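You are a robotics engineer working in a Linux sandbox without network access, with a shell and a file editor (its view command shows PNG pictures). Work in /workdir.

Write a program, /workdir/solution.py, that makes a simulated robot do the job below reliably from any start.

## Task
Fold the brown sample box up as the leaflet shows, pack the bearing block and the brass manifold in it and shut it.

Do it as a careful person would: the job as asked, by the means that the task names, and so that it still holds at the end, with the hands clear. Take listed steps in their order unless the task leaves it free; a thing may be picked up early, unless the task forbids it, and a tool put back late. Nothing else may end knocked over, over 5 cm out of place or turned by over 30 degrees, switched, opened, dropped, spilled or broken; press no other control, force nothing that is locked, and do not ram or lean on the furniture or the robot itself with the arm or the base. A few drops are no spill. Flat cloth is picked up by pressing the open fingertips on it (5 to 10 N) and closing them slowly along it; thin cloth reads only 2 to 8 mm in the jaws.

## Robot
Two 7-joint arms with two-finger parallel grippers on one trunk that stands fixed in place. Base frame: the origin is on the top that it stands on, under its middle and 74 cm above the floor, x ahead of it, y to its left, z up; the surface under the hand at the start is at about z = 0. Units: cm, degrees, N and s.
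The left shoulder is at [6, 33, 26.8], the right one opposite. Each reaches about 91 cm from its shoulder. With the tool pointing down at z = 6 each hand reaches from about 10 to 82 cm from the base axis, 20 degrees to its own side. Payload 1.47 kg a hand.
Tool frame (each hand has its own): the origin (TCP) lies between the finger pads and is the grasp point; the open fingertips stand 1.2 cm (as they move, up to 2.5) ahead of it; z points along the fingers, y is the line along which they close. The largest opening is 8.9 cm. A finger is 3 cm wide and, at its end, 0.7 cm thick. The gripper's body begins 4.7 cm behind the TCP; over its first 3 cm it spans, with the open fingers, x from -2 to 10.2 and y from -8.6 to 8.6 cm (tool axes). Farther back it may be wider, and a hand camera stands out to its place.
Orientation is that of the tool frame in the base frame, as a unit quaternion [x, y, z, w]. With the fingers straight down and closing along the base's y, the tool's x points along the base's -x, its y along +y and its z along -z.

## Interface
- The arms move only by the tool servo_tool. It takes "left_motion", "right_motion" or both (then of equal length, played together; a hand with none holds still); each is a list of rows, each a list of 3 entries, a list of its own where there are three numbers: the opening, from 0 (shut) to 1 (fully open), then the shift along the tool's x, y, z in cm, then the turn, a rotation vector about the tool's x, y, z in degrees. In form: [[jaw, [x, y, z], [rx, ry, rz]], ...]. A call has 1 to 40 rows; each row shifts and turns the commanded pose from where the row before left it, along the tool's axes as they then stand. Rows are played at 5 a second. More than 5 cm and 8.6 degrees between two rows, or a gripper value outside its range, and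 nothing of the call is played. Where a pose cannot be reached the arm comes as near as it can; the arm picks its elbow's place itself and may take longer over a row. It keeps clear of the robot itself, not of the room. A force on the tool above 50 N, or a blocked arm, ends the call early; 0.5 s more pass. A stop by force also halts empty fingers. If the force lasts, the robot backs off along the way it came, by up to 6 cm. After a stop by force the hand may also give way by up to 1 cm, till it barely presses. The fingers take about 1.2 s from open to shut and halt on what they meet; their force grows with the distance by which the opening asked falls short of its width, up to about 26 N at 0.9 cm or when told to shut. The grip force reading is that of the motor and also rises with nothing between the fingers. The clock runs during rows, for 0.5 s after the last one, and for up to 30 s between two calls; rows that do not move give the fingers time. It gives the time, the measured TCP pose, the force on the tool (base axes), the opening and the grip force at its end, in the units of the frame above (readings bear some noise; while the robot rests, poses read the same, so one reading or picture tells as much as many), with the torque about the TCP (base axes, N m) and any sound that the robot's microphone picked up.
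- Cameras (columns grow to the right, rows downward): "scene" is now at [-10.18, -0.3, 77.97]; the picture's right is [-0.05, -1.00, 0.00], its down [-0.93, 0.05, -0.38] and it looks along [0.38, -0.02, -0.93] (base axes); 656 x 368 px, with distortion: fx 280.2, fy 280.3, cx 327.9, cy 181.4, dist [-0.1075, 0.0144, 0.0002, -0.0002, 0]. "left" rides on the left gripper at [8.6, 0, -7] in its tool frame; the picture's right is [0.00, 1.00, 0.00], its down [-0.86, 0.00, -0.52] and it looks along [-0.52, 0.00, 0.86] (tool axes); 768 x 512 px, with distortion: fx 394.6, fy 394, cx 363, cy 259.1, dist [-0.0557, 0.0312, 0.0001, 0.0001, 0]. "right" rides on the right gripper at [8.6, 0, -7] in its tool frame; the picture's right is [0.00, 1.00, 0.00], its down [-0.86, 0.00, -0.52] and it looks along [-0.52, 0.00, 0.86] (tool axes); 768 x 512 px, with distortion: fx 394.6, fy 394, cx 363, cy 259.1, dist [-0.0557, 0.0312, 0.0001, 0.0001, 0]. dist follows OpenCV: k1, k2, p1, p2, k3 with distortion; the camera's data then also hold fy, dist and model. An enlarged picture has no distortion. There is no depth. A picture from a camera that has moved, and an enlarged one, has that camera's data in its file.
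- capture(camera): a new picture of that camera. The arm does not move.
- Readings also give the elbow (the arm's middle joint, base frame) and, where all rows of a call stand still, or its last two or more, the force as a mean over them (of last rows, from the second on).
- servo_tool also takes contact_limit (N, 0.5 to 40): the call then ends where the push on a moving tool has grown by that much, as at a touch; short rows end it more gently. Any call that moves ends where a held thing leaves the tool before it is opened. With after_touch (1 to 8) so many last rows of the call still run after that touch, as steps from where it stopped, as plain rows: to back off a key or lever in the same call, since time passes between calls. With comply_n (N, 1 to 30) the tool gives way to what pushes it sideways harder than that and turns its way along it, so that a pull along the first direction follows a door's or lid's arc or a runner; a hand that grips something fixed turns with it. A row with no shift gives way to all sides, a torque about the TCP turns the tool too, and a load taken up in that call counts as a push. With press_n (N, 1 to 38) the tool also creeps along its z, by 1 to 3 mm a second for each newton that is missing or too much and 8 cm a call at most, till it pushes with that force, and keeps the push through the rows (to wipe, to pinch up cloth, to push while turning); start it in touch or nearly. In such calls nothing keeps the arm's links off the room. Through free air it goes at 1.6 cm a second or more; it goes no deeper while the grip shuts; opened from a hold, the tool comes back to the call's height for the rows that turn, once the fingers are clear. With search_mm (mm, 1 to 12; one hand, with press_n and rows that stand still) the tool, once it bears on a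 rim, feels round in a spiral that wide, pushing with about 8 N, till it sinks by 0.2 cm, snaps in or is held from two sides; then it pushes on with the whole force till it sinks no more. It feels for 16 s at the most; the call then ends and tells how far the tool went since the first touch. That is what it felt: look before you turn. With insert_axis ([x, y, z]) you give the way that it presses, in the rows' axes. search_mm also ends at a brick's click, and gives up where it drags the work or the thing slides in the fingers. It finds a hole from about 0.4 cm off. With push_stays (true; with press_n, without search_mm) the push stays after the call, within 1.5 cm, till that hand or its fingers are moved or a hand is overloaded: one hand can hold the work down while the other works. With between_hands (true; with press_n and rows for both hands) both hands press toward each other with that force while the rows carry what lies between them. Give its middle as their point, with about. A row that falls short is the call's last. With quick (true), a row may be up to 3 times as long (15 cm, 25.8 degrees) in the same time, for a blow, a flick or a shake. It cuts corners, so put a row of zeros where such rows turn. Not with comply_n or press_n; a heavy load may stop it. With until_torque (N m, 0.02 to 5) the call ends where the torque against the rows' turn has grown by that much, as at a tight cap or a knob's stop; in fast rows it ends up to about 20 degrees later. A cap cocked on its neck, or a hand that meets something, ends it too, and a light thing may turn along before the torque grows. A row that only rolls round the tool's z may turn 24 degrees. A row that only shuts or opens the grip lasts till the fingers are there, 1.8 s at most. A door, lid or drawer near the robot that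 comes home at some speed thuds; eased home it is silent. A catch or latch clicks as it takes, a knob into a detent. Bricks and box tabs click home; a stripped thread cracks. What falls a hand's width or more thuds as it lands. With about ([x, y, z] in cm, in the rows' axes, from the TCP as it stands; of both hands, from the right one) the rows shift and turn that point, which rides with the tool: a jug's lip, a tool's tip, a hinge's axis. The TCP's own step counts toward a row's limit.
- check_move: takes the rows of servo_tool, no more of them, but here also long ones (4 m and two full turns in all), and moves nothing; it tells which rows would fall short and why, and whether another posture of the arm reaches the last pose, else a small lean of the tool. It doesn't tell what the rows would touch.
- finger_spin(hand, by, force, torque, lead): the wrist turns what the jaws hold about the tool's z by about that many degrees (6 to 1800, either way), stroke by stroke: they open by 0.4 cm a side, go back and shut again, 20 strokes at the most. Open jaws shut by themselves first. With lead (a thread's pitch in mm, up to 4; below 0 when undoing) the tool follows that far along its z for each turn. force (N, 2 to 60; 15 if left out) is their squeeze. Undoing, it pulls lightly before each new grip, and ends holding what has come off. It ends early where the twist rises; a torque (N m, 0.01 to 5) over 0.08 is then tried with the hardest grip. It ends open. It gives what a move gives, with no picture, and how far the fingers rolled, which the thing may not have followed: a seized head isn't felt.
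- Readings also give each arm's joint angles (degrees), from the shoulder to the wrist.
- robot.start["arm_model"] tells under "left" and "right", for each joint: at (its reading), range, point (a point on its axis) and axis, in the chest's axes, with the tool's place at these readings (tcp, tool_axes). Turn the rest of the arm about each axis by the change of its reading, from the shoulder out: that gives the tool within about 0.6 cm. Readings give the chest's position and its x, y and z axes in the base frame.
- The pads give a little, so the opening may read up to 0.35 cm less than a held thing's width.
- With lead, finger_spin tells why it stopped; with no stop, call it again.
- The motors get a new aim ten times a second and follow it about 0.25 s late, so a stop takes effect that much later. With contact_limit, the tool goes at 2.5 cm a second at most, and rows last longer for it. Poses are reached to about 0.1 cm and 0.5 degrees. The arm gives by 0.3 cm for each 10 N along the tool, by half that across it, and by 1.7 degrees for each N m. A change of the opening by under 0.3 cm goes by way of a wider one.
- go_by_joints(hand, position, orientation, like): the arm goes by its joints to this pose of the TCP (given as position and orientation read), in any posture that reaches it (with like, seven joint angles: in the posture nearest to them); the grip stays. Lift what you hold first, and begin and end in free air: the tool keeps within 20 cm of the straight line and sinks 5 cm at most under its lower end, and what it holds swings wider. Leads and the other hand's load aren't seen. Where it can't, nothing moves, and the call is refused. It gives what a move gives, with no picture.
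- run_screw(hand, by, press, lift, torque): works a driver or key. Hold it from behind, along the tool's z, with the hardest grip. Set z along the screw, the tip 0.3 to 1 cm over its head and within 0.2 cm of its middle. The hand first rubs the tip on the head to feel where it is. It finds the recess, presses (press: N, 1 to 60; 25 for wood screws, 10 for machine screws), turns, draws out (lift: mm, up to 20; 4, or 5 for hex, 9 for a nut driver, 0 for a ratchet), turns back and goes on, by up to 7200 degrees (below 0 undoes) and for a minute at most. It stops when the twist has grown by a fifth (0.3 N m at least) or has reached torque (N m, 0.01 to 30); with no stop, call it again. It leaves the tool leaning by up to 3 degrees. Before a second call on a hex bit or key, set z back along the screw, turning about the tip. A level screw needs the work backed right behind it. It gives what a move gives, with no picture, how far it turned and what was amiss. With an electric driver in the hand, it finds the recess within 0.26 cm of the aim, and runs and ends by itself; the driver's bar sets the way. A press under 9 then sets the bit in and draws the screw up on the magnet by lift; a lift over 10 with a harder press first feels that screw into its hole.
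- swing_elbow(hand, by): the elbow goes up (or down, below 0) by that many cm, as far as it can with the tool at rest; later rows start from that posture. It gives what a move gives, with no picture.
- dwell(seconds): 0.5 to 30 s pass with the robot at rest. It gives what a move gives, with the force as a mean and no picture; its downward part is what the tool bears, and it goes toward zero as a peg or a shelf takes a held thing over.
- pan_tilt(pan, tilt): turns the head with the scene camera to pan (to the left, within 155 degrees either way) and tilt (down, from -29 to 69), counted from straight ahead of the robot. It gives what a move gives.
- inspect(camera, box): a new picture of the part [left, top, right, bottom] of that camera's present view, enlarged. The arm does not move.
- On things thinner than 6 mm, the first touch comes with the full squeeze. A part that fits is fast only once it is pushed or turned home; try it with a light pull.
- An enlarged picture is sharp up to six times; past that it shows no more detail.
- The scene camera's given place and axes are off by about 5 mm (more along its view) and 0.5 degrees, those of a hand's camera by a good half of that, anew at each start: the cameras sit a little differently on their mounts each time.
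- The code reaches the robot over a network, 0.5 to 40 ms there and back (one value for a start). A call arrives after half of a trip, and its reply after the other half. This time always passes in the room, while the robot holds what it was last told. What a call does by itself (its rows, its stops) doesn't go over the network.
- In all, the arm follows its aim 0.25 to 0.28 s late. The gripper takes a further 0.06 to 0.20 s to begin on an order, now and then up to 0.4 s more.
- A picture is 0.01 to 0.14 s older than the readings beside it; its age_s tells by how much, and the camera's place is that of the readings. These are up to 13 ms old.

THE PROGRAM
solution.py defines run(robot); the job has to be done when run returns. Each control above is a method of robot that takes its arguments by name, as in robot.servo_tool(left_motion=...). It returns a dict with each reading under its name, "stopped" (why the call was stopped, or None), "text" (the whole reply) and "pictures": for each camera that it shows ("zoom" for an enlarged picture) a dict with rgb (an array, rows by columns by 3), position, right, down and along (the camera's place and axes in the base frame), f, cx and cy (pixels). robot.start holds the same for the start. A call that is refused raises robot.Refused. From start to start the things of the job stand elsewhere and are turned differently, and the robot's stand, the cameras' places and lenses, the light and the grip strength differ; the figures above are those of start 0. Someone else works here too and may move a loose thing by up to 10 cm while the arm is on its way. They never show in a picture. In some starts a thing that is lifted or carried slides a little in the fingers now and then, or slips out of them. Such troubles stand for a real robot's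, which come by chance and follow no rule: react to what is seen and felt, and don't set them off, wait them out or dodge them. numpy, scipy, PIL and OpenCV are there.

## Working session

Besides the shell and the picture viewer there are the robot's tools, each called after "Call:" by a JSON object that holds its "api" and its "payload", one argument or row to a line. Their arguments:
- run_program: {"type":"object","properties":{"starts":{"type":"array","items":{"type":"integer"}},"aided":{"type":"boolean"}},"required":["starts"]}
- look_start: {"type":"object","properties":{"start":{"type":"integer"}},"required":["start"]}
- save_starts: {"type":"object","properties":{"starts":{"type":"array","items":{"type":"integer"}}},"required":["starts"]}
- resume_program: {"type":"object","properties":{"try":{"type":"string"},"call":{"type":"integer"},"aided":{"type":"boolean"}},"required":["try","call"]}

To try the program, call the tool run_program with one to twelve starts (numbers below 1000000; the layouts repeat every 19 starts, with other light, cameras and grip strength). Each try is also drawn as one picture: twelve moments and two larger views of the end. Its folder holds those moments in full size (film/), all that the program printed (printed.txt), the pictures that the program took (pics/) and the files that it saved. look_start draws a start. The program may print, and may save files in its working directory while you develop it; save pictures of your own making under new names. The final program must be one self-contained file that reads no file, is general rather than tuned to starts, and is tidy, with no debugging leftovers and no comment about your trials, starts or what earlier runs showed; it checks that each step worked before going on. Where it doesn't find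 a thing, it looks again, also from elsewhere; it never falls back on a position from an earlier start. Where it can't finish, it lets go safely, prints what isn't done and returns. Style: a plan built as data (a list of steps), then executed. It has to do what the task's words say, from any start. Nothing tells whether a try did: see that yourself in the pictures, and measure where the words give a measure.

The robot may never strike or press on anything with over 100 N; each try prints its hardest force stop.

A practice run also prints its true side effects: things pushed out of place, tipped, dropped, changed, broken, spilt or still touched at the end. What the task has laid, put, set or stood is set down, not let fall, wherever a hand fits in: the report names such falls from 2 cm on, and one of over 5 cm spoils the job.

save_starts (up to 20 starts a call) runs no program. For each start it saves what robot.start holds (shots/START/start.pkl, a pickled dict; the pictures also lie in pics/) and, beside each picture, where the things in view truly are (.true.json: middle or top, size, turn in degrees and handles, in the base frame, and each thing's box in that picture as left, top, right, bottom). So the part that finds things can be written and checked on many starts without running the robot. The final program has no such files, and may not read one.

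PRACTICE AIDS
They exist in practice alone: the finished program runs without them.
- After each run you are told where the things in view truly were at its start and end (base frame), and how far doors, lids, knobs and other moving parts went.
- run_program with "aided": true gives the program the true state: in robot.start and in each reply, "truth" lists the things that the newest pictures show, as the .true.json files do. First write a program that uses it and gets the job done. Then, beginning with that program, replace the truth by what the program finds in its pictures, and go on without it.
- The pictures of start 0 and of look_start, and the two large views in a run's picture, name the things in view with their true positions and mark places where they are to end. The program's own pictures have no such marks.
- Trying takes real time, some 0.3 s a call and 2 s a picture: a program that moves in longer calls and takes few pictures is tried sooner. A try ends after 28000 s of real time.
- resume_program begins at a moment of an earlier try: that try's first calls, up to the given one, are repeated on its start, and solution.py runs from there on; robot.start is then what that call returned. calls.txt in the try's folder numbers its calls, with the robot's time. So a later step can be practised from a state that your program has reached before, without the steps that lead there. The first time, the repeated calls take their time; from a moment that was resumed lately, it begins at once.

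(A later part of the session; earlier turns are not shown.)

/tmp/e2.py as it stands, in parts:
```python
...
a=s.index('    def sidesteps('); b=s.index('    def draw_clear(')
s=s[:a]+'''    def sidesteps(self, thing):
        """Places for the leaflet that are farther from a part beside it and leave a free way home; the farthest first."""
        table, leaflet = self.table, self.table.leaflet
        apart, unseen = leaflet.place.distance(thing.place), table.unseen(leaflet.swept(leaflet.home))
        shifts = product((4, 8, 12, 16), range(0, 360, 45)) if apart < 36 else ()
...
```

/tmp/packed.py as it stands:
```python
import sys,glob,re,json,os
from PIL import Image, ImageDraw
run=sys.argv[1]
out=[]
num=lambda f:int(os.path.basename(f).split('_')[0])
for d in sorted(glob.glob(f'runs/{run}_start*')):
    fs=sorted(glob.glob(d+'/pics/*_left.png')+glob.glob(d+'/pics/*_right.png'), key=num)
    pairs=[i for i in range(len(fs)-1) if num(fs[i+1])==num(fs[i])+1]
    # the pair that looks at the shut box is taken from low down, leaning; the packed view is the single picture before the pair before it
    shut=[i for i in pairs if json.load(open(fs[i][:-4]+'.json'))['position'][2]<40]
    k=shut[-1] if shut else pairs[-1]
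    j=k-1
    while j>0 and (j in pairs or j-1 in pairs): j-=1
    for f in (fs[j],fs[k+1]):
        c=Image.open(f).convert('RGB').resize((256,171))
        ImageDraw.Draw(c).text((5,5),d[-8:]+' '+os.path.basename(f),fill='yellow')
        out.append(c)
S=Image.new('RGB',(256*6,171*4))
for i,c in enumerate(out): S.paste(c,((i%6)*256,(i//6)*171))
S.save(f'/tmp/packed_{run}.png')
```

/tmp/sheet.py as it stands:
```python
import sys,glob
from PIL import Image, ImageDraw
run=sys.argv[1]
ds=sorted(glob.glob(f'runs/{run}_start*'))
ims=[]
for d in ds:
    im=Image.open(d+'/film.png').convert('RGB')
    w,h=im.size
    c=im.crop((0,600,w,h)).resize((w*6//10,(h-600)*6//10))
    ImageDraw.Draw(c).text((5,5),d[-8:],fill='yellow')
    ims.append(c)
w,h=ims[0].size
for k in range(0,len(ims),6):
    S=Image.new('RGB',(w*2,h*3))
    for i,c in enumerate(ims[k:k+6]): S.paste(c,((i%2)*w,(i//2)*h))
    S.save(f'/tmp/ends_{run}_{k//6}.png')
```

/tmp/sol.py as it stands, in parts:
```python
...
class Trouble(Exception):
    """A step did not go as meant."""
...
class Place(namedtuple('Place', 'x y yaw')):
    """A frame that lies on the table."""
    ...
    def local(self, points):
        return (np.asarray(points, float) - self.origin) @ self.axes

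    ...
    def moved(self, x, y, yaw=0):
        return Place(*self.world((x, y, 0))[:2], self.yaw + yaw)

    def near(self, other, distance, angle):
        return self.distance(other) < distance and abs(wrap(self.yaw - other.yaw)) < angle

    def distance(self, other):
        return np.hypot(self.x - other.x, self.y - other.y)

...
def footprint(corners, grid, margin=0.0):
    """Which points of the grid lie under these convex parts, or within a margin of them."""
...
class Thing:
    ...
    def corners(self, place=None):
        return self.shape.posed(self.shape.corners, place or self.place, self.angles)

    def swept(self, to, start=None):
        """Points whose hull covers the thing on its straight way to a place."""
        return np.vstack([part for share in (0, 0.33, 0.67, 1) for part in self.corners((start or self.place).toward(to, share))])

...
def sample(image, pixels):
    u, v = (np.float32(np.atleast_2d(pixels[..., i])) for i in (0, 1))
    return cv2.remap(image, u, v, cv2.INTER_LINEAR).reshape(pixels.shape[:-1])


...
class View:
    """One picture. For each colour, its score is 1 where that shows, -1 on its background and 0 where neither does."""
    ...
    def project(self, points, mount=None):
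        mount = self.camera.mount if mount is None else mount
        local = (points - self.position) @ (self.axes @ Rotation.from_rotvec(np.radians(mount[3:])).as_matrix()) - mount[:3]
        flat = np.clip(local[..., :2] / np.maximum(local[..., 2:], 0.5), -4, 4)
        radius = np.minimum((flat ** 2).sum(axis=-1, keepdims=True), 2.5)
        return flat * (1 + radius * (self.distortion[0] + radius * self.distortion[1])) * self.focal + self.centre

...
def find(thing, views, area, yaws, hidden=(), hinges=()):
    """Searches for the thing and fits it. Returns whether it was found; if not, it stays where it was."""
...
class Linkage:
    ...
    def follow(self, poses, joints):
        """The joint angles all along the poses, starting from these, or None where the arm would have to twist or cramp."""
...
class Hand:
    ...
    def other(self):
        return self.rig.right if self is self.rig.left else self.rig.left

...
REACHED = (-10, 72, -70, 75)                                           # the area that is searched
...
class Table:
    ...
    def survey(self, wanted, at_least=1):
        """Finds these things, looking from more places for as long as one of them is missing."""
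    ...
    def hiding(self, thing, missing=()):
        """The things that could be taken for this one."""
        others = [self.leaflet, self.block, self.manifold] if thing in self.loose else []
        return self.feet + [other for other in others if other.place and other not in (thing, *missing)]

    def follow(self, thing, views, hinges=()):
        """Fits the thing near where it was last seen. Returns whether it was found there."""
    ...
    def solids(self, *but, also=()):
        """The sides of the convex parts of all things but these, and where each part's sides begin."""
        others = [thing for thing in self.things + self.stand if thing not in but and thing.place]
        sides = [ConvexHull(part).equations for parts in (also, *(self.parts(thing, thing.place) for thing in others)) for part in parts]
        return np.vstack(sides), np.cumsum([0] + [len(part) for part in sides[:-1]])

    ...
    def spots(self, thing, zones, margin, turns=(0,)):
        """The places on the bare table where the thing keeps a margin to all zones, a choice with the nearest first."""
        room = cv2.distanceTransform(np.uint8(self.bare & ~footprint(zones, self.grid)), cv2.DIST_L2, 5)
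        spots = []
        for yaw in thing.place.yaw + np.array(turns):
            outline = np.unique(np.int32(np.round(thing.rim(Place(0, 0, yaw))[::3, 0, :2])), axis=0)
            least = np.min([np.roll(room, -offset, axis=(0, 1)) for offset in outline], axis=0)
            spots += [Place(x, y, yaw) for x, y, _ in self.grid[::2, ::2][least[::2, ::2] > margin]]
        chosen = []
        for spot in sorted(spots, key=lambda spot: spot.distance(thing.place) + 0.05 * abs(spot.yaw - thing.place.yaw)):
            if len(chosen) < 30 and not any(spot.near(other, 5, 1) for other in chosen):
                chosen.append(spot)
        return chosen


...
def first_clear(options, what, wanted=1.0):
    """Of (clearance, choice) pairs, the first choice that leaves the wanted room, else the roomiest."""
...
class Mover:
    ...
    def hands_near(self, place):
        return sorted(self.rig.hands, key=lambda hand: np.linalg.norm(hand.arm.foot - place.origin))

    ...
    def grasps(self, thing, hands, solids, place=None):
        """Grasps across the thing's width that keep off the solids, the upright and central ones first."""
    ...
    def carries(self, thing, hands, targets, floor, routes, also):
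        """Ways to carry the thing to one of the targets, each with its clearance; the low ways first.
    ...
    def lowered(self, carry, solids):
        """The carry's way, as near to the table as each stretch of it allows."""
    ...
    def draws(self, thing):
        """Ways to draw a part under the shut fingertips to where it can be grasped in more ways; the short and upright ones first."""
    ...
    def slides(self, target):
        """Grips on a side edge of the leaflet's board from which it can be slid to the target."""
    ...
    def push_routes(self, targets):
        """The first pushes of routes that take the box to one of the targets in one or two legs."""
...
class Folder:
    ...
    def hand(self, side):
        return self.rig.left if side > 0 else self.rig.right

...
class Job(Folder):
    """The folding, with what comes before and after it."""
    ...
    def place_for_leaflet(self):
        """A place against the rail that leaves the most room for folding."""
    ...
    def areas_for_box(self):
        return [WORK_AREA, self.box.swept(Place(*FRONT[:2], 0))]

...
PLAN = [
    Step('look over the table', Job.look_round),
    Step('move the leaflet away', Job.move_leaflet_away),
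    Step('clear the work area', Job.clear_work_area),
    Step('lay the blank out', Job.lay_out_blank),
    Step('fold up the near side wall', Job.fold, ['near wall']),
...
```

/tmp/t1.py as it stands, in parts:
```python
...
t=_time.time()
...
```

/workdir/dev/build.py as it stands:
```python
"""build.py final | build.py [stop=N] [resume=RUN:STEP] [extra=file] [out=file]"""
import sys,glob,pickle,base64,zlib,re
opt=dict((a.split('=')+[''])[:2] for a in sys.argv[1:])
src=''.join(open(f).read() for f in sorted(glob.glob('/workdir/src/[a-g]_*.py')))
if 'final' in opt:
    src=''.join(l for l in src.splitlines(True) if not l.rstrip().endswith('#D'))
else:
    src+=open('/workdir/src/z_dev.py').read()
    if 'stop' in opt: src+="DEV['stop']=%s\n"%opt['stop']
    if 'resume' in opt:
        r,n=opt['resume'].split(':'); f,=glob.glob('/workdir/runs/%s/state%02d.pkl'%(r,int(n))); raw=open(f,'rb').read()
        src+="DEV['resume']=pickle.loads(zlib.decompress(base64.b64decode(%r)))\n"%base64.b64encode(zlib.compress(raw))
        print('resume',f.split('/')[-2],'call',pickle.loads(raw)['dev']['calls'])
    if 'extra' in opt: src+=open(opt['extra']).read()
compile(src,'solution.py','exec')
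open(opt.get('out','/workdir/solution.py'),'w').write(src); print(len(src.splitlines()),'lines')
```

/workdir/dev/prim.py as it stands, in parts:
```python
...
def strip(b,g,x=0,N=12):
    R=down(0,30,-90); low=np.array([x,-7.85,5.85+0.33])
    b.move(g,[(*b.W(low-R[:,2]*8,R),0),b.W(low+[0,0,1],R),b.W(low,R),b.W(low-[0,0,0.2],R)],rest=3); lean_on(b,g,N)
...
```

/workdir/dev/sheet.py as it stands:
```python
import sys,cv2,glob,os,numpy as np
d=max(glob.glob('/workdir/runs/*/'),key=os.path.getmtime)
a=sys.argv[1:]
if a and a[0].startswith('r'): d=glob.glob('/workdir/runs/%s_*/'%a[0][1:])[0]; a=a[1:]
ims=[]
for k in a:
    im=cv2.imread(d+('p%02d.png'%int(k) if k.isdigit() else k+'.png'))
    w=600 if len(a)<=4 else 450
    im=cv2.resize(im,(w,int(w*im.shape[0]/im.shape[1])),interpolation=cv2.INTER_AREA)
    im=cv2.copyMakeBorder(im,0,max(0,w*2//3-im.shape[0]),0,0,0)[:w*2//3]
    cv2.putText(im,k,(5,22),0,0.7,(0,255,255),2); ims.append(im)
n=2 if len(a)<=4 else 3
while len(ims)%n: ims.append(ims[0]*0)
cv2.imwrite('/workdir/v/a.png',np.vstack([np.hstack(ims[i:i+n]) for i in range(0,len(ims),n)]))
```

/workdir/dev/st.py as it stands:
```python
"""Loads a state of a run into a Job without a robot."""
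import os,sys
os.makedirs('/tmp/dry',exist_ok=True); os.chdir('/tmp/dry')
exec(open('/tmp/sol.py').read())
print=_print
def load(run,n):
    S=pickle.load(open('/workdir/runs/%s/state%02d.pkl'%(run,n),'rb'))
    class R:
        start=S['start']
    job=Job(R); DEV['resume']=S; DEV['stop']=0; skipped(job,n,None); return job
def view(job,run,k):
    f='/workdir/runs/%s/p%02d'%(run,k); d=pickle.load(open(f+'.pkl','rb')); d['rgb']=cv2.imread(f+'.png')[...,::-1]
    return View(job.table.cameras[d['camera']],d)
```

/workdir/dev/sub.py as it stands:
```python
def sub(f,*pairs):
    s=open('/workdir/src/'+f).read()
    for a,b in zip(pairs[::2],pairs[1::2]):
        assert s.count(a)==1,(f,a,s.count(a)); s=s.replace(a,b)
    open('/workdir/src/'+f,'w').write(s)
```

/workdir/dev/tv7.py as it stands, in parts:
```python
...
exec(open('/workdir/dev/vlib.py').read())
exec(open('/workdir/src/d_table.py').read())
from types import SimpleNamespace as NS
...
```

View /tmp/p.png

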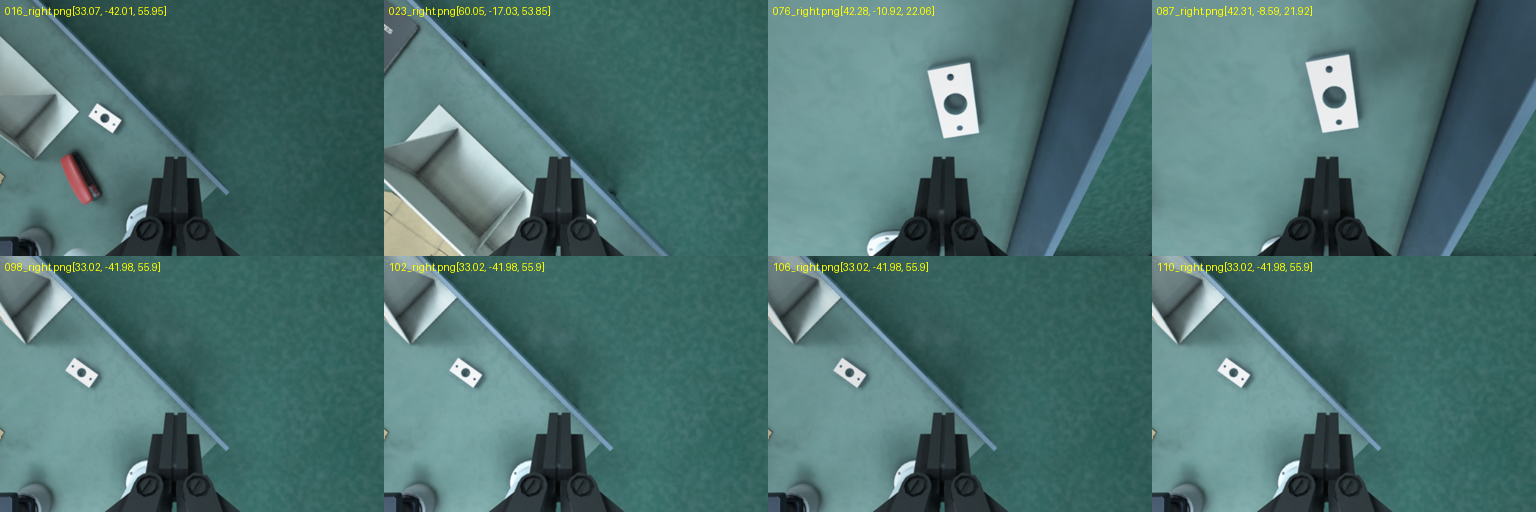

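```bash
cd /workdir; cat > /tmp/r234.py <<'E'
exec(open('/workdir/dev/st.py').read())
import time,json
from PIL import Image
log=lambda *a:print(*a)
told=lambda *a:None
def mk():
    S=pickle.load(open('/workdir/runs/092_start101/state00.pkl','rb'))
    class R: start=S['start']
    job=Job(R); t=job.table
    queue=['015_left','016_right','017_scene','022_left','023_right']
    def get(n):
        d=json.load(open('/workdir/runs/098_start234/pics/%s.json'%n)); d['rgb']=np.array(Image.open('/workdir/runs/098_start234/pics/%s.png'%n).convert('RGB'))
        v=View(t.cameras[n.split('_')[1]],d); t.bare|=sample(v.scores['table'],v.project(t.grid))>0.7; return v
    t.views=lambda *names:[get(queue.pop(0)) for _ in names]
    t.look_out=lambda *a:None
    t.survey(t.things,at_least=2)
    t.rail.place = t.rail.place.moved(0, t.rail.place.local(t.leaflet.place.origin)[1])
    tg=job.place_for_leaflet(); t.leaflet.place=tg
    print(tg, t.follow(t.leaflet,[get('034_scene'),get('042_scene')][1:]), t.leaflet.place); get('052_left'); v=get('062_left')
    t.stapler.place=Place(68,48,77); print(find(t.stapler,[v],REACHED,range(0,180,8),t.hiding(t.stapler)),t.stapler.place)
    return job
job=mk(); t=job.table; m=job.mover; thing=t.block
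pickle.dump((t.bare,[(tuple(x.place),tuple(x.home)) for x in t.things]),open('/tmp/s234.pkl','wb'))
needed,reserved=job.areas_for_box(),[t.leaflet.swept(t.leaflet.home)]
others = [np.vstack(other.corners()) for other in t.things + t.stand if other is not thing]
spots = t.spots(thing, [*needed, *reserved, *others], 2.5, (0, -45, 45))
print(thing.place,len(spots),[tuple(np.round(s).astype(int).tolist()) for s in spots])
print('grasps',[(round(g[0],1),g[1].name) for g in m.grasps(thing,job.rig.hands,t.solids(thing))])
print(sorted([round(r,1) for r,c in m.carries(thing,job.rig.hands,spots,0,((),),())])[-5:])
im=np.dstack([np.uint8(t.bare)*120]*3)
im[footprint([*needed,*reserved],t.grid)]+=np.uint8((0,60,0))
for th in t.things+t.stand: im[footprint(th.corners(),t.grid)]=255
for s in spots: im[int(s.x+20),int(s.y+80)]=(0,0,255)
cv2.imwrite('/tmp/bare.png',cv2.resize(im[::-1,::-1],None,fx=6,fy=6,interpolation=0))
print([h.arm.foot for h in job.rig.hands])
E
python /tmp/r234.py
```

```text
Place(x=np.float64(67.02277772425631), y=np.float64(10.997603402004373), yaw=np.float64(-45.16544588946013)) True Place(x=np.float64(67.30813723308579), y=np.float64(10.893366673092416), yaw=np.float64(-44.779765782057986))
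True Place(x=np.float64(68.12665820864838), y=np.float64(41.9048993377827), yaw=np.float64(77.62800309037989))
Place(x=np.float64(36.32118746469512), y=np.float64(-20.29062715774238), yaw=np.float64(55.09137860575779)) 30 [(26, -36, 55), (26, -34, 10), (24, -34, 100), (20, -36, 55), (22, -38, 10), (20, -42, 55), (20, -40, 100), (-2, -20, 55), (0, -20, 100), (-2, -14, 55), (0, -14, 100), (-2, -20, 10), (-2, -14, 10), (-8, -18, 55), (-6, -20, 100), (-6, -14, 100), (-8, -12, 55), (-6, -10, 10), (-8, -16, 10), (-10, -10, 100), (-2, 12, 55), (0, 12, 100), (-2, 10, 10), (0, 18, 55), (0, 18, 10), (0, 18, 100), (-6, 12, 100), (-6, 16, 55), (-6, 14, 10), (-4, 22, 55)]
grasps [(np.float64(1.4), 'left'), (np.float64(1.4), 'left'), (np.float64(1.4), 'right'), (np.float64(1.4), 'right'), (np.float64(1.7), 'left'), (np.float64(1.1), 'right'), (np.float64(1.7), 'right'), (np.float64(1.7), 'left'), (np.float64(1.6), 'right'), (np.float64(1.2), 'right'), (np.float64(1.4), 'left'), (np.float64(1.4), 'left'), (np.float64(1.4), 'right'), (np.float64(1.4), 'right'), (np.float64(1.8), 'left'), (np.float64(1.1), 'right'), (np.float64(1.8), 'right'), (np.float64(1.7), 'left'), (np.float64(1.7), 'right'), (np.float64(1.2), 'right'), (np.float64(2.3), 'left'), (np.float64(2.3), 'left'), (np.float64(2.3), 'right'), (np.float64(2.3), 'right'), (np.float64(2.6), 'left'), (np.float64(2.0), 'right'), (np.float64(2.6), 'right'), (np.float64(2.6), 'left'), (np.float64(2.5), 'right'), (np.float64(2.1), 'right')]
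[np.float64(-3.2), np.float64(-3.2), np.float64(-3.2), np.float64(-3.2), np.float64(-3.2)]
[array([ 6.  , 33.01,  0.  ]), array([  6.  , -32.99,   0.  ])]
```

View /tmp/bare.png

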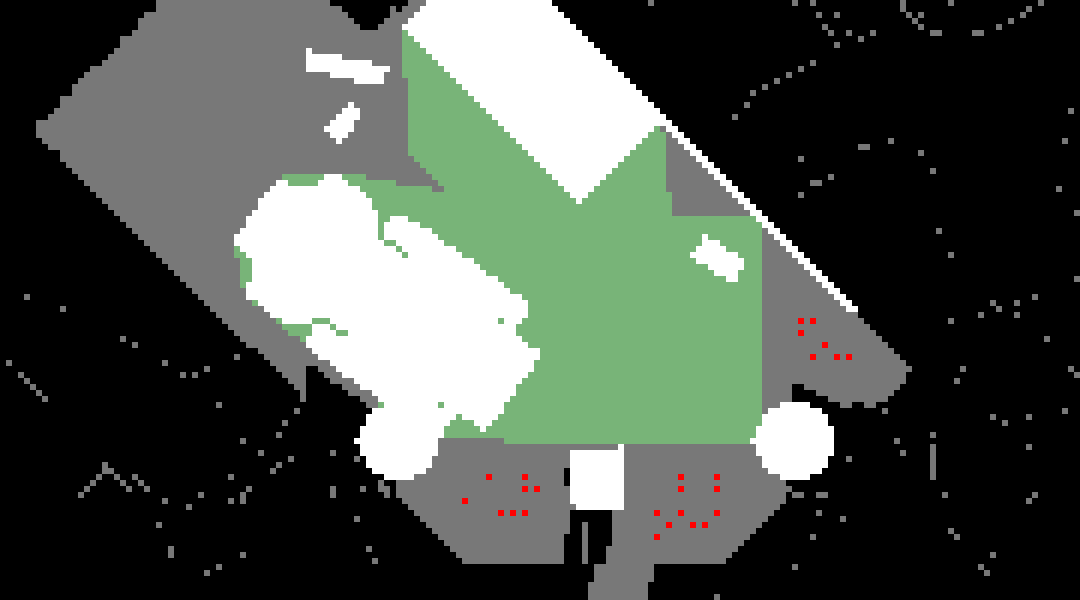

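```bash
cd /workdir; cat > /tmp/e3.py <<'E'
exec(open('dev/sub.py').read())
sub('d_table.py',
'''            if len(chosen) < 30 and not any(spot.near(other, 5, 1) for other in chosen):
''',
'''            if not any(spot.near(other, 5 if len(chosen) < 30 else 12, 1) for other in reversed(chosen)):
''',
'''a choice with the nearest first."""''','''the nearest first, the far ones sparse."""''')
E
python /tmp/e3.py; python dev/build.py out=/tmp/sol.py
cat > /tmp/r2.py <<'E'
exec(open('/workdir/dev/st.py').read())
import time
log=lambda *a:print(*a)
job=load('092_start101',2); t=job.table; m=job.mover; thing=t.block
t.bare,pl=pickle.load(open('/tmp/s234.pkl','rb'))
for x,(p,h) in zip(t.things,pl): x.place,x.home=Place(*p),Place(*h)
for p in (thing.place,Place(37.1,-14.4,55)):
    thing.place=p
    t0=time.time()
    needed,reserved=job.areas_for_box(),[t.leaflet.swept(t.leaflet.home)]
    others = [np.vstack(other.corners()) for other in t.things + t.stand if other is not thing]
    spots = t.spots(thing, [*needed, *reserved, *others], 2.5, (0, -45, 45))
    print(len(spots),time.time()-t0)
    c=first_clear(m.carries(thing,m.hands_near(thing.place),spots,0,((),),()),'x',0.5)
    print(c.hand.name,np.round(c.target,1),c.room,[np.round(p.p).tolist() for p in m.lowered(c,t.solids(thing))[::3]],time.time()-t0)
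E
export OMP_NUM_THREADS=1 OPENBLAS_NUM_THREADS=1; python /tmp/r2.py
cat > dev/mc2.py <<'E'
"""Planning-only trials of the steps that move things, the whole scene shifted a little: python dev/mc2.py SEED LAYOUTS..."""
import sys
ARGS=sys.argv[1:]
exec(open('/workdir/dev/st.py').read())
import time,glob
notes=[]
log=lambda *a:notes.append(' '.join(map(str,a)).strip()) if 'tight' in a[0] else None
runs={}
for f in sorted(glob.glob('/workdir/runs/08[6-9]*/state23.pkl')+glob.glob('/workdir/runs/09[0-3]*/state23.pkl')):
    r=f.split('/')[-2]
    if os.path.exists('/workdir/runs/%s/state01.pkl'%r): runs[int(r.split('start')[1])%19]=r
rng=np.random.default_rng(int(ARGS[0]))
def trial(lay):
    job=load(runs[lay],1); t=job.table; m=job.mover
    S20=pickle.load(open('/workdir/runs/%s/state20.pkl'%runs[lay],'rb')); S23=pickle.load(open('/workdir/runs/%s/state23.pkl'%runs[lay],'rb'))
    d=rng.uniform(-0.6,0.6,2)
    for x in t.things: x.place=x.home=Place(*(np.array(x.place)+np.r_[d,0]+rng.normal(0,1,3)*(0.15,0.15,0.5)))
    t.bare=np.roll(t.bare,np.round(d).astype(int),(0,1))
    def slide(target):
        first_clear(m.slides(target),'slide the leaflet'); t.leaflet.place=target
    def carry(thing,targets,floor=0.0,routes=((),),also=()):
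        for _ in range(6):
            try:
                c=first_clear(m.carries(thing,m.hands_near(thing.place),targets,floor,routes,also),'carry '+thing.name[:5],0.5)
                thing.place=c.target
                if not floor: notes.append('%s>%.0f,%.0f'%(thing.name[:5],*c.target[:2]))
                return
            except NoWay:
                if thing is t.stapler: raise
                goal=first_clear(m.draws(thing),'get at',0.5)[3]; notes.append('draw %.1f'%goal.distance(thing.place)); thing.place=goal
        raise Trouble('6')
    def push(targets):
        p=first_clear(m.push_routes(targets),'push',0.4)[3]; t.box.place=Place(*(np.array(p)+rng.normal(0,1,3)*(0.3,0.3,0.6))); notes.append('push>%.0f,%.0f'%p[:2])
    m.carry=carry; m.slide_leaflet=slide; m.push_box=push
    for n in (1,2,20,21,23,24):
        if n in (20,23):
            S=S20 if n==20 else S23; t.box.place,t.box.angles=Place(*S['things'][2][0]),S['things'][2][2]; t.bare|=S['bare']
        for again in range(3):
            try: PLAN[n].action(job,*PLAN[n].arguments); break
            except NoWay as e: notes.append('%d %s'%(n,e)); return False
            except Trouble as e: notes.append(str(e))
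        else: return False
    return True
for lay in map(int,ARGS[1:]):
    if lay not in runs: continue
    notes.clear(); t0=time.time(); ok=trial(lay); print(lay,'ok' if ok else 'FAIL','; '.join(notes),'%.0fs'%(time.time()-t0),flush=True)
E
(timeout 240 python dev/mc2.py 1 6 7 6 7 6 7 6 7 6 7 6 7 6 7 > /tmp/a.txt 2>&1 & timeout 240 python dev/mc2.py 2 0 1 2 3 4 5 8 9 11 12 13 15 16 17 18 14 10 0 1 2 3 4 5 8 9 11 12 13 15 16 17 18 > /tmp/b.txt 2>&1; wait); cut -c1-260 /tmp/a.txt /tmp/b.txt
```

```text
2001 lines
53 0.023162126541137695
left [58.  50.  10.1] 2.302927026808635 [[38.0, -18.0, 6.0], [40.0, -11.0, 11.0], [42.0, -5.0, 11.0], [44.0, 2.0, 11.0], [47.0, 9.0, 11.0], [49.0, 16.0, 6.0], [51.0, 23.0, 6.0], [54.0, 30.0, 6.0], [56.0, 37.0, 11.0], [58.0, 44.0, 11.0], [60.0, 50.0, 11.0]] 8.421947002410889
52 0.024669885635375977
left [58 50 10] 4.1970219770815875 [[38.0, -12.0, 11.0], [41.0, -5.0, 6.0], [43.0, 2.0, 11.0], [46.0, 9.0, 11.0], [48.0, 15.0, 6.0], [51.0, 22.0, 6.0], [53.0, 29.0, 6.0], [55.0, 36.0, 11.0], [58.0, 43.0, 11.0], [60.0, 50.0, 11.0]] 10.298007249832153
6 ok stapl>68,42; beari>58,50; push>26,12; push>26,16; push>26,18; push>26,20; push>26,18; the box is still in the way; push>24,20; stapl>20,-14 17s
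7 ok stapl>28,52; beari>60,38; push>26,4; push>16,4; stapl>20,-14 8s
6 ok stapl>68,42; beari>62,50; push>26,12; push>26,18; push>26,20; push>26,22; stapl>20,-15 17s
7 ok stapl>30,52; beari>62,38; push>26,4; push>18,4; stapl>20,-14 7s
6 ok stapl>68,42; beari>58,52; push>26,12; push>26,16; push>26,18; push>26,20; stapl>20,-14 16s
7 ok stapl>30,52; beari>62,38; push>26,4; push>26,10; push>25,14; push>25,16; push>26,18; the box is still in the way; stapl>20,-14 9s
6 ok stapl>66,38; beari>66,48; push>26,12; push>26,16; push>26,18; push>25,20; stapl>21,-14 14s
7 ok stapl>30,52; beari>62,38; push>26,4; push>18,4; stapl>21,-15 7s
6 ok stapl>66,42; beari>56,52; push>26,12; push>26,18; push>26,20; push>27,22; stapl>20,-14 16s
7 ok stapl>28,52; beari>60,38; push>26,4; push>16,4; stapl>20,-14 8s
6 ok stapl>68,42; beari>58,50; push>26,12; push>26,16; push>25,18; push>25,20; stapl>20,-14 16s
7 ok stapl>30,52; beari>62,40; push>26,4; push>18,4; stapl>20,-14 8s
6 ok stapl>68,42; beari>56,52; push>26,12; push>26,16; push>26,20; stapl>20,-14 15s
7 ok stapl>30,52; beari>62,38; push>26,4; push>18,4; stapl>20,-15 8s
0 ok stapl>48,-26; manif>24,52; push>16,-16; stapl>34,-11 4s
1 ok manif>30,42; push>10,-16 2s
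2 ok manif>30,42; push>24,-16 2s
3 ok stapl>34,-38; manif>30,42; push>14,-16; stapl>35,-35 3s
4 ok manif>30,40; push>14,-16 2s
5 ok stapl>50,-16; beari>28,-34; push>22,-16; stapl>39,-16 3s
8 ok beari>58,-22; stapl>48,-26; push>22,-16; stapl>40,-21 5s
9 ok stapl>50,-24; push>22,-16; stapl>40,-16 3s
11 ok manif>30,46; push>18,-16 2s
12 ok manif>48,26; push>18,-16 2s
13 ok stapl>42,-34; manif>30,42; push>24,-16; stapl>39,-31 3s
15 ok manif>30,40; push>14,-16 2s
16 ok beari>50,-10; stapl>48,-26; push>18,-16; stapl>35,-15 3s
17 ok stapl>52,-14; push>22,-16; stapl>40,-16 2s
18 ok tight 0.47 to carry manif; manif>30,40; push>24,-16 25s
14 ok tight 0.16 to carry beari; beari>56,-34; manif>30,40; push>26,-10; push>16,-10 9s
10 ok beari>58,-34; stapl>42,-34; manif>30,42; push>18,-16; stapl>40,-30 4s
0 ok stapl>48,-26; manif>24,52; push>16,-16; stapl>34,-11 3s
1 ok stapl>34,-38; manif>30,42; push>10,-16; stapl>34,-35 3s
2 ok manif>30,42; push>24,-16 2s
3 ok stapl>36,-38; manif>28,48; push>14,-16; stapl>35,-35 3s
4 ok manif>30,40; push>14,-16 3s
5 ok stapl>50,-16; beari>28,-34; push>22,-16; stapl>39,-17 3s
8 ok beari>52,-20; stapl>48,-32; push>22,-16; stapl>39,-21 4s
9 ok stapl>48,-26; push>22,-16; stapl>39,-17 3s
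11 ok manif>30,46; push>18,-16 2s
12 ok manif>48,26; push>20,-16 2s
13 ok stapl>42,-34; manif>30,42; push>24,-16; stapl>39,-31 4s
15 ok manif>30,40; push>14,-16 2s
16 ok beari>50,-12; stapl>48,-26; push>16,-16; stapl>34,-16 3s
17 ok stapl>54,-12; push>22,-16; stapl>39,-16 3s
18 ok tight 0.47 to carry manif; manif>30,-34; push>26,-14; push>24,-14 25s
```

```bash
cd /workdir; python dev/build.py final; python dev/lint.py; diff /tmp/final_097.py solution.py; cp solution.py /tmp/final_099.py; python /tmp/sheet.py 098; python /tmp/packed.py 098
```

```text
1886 lines
once: ['run']
undefined: {'refusal', 'trouble'}
longest [134, 134, 134, 134, 136, 136, 136, 137, 137, 139, 139, 139]
['        logs, light = np.log(rgb + 4), rgb[..., 1]']
891c891
<         """The places on the bare table where the thing keeps a margin to all zones, a choice with the nearest first."""
---
>         """The places on the bare table where the thing keeps a margin to all zones, the nearest first, the far ones sparse."""
900c900
<             if len(chosen) < 30 and not any(spot.near(other, 5, 1) for other in chosen):
---
>             if not any(spot.near(other, 5 if len(chosen) < 30 else 12, 1) for other in reversed(chosen)):
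```

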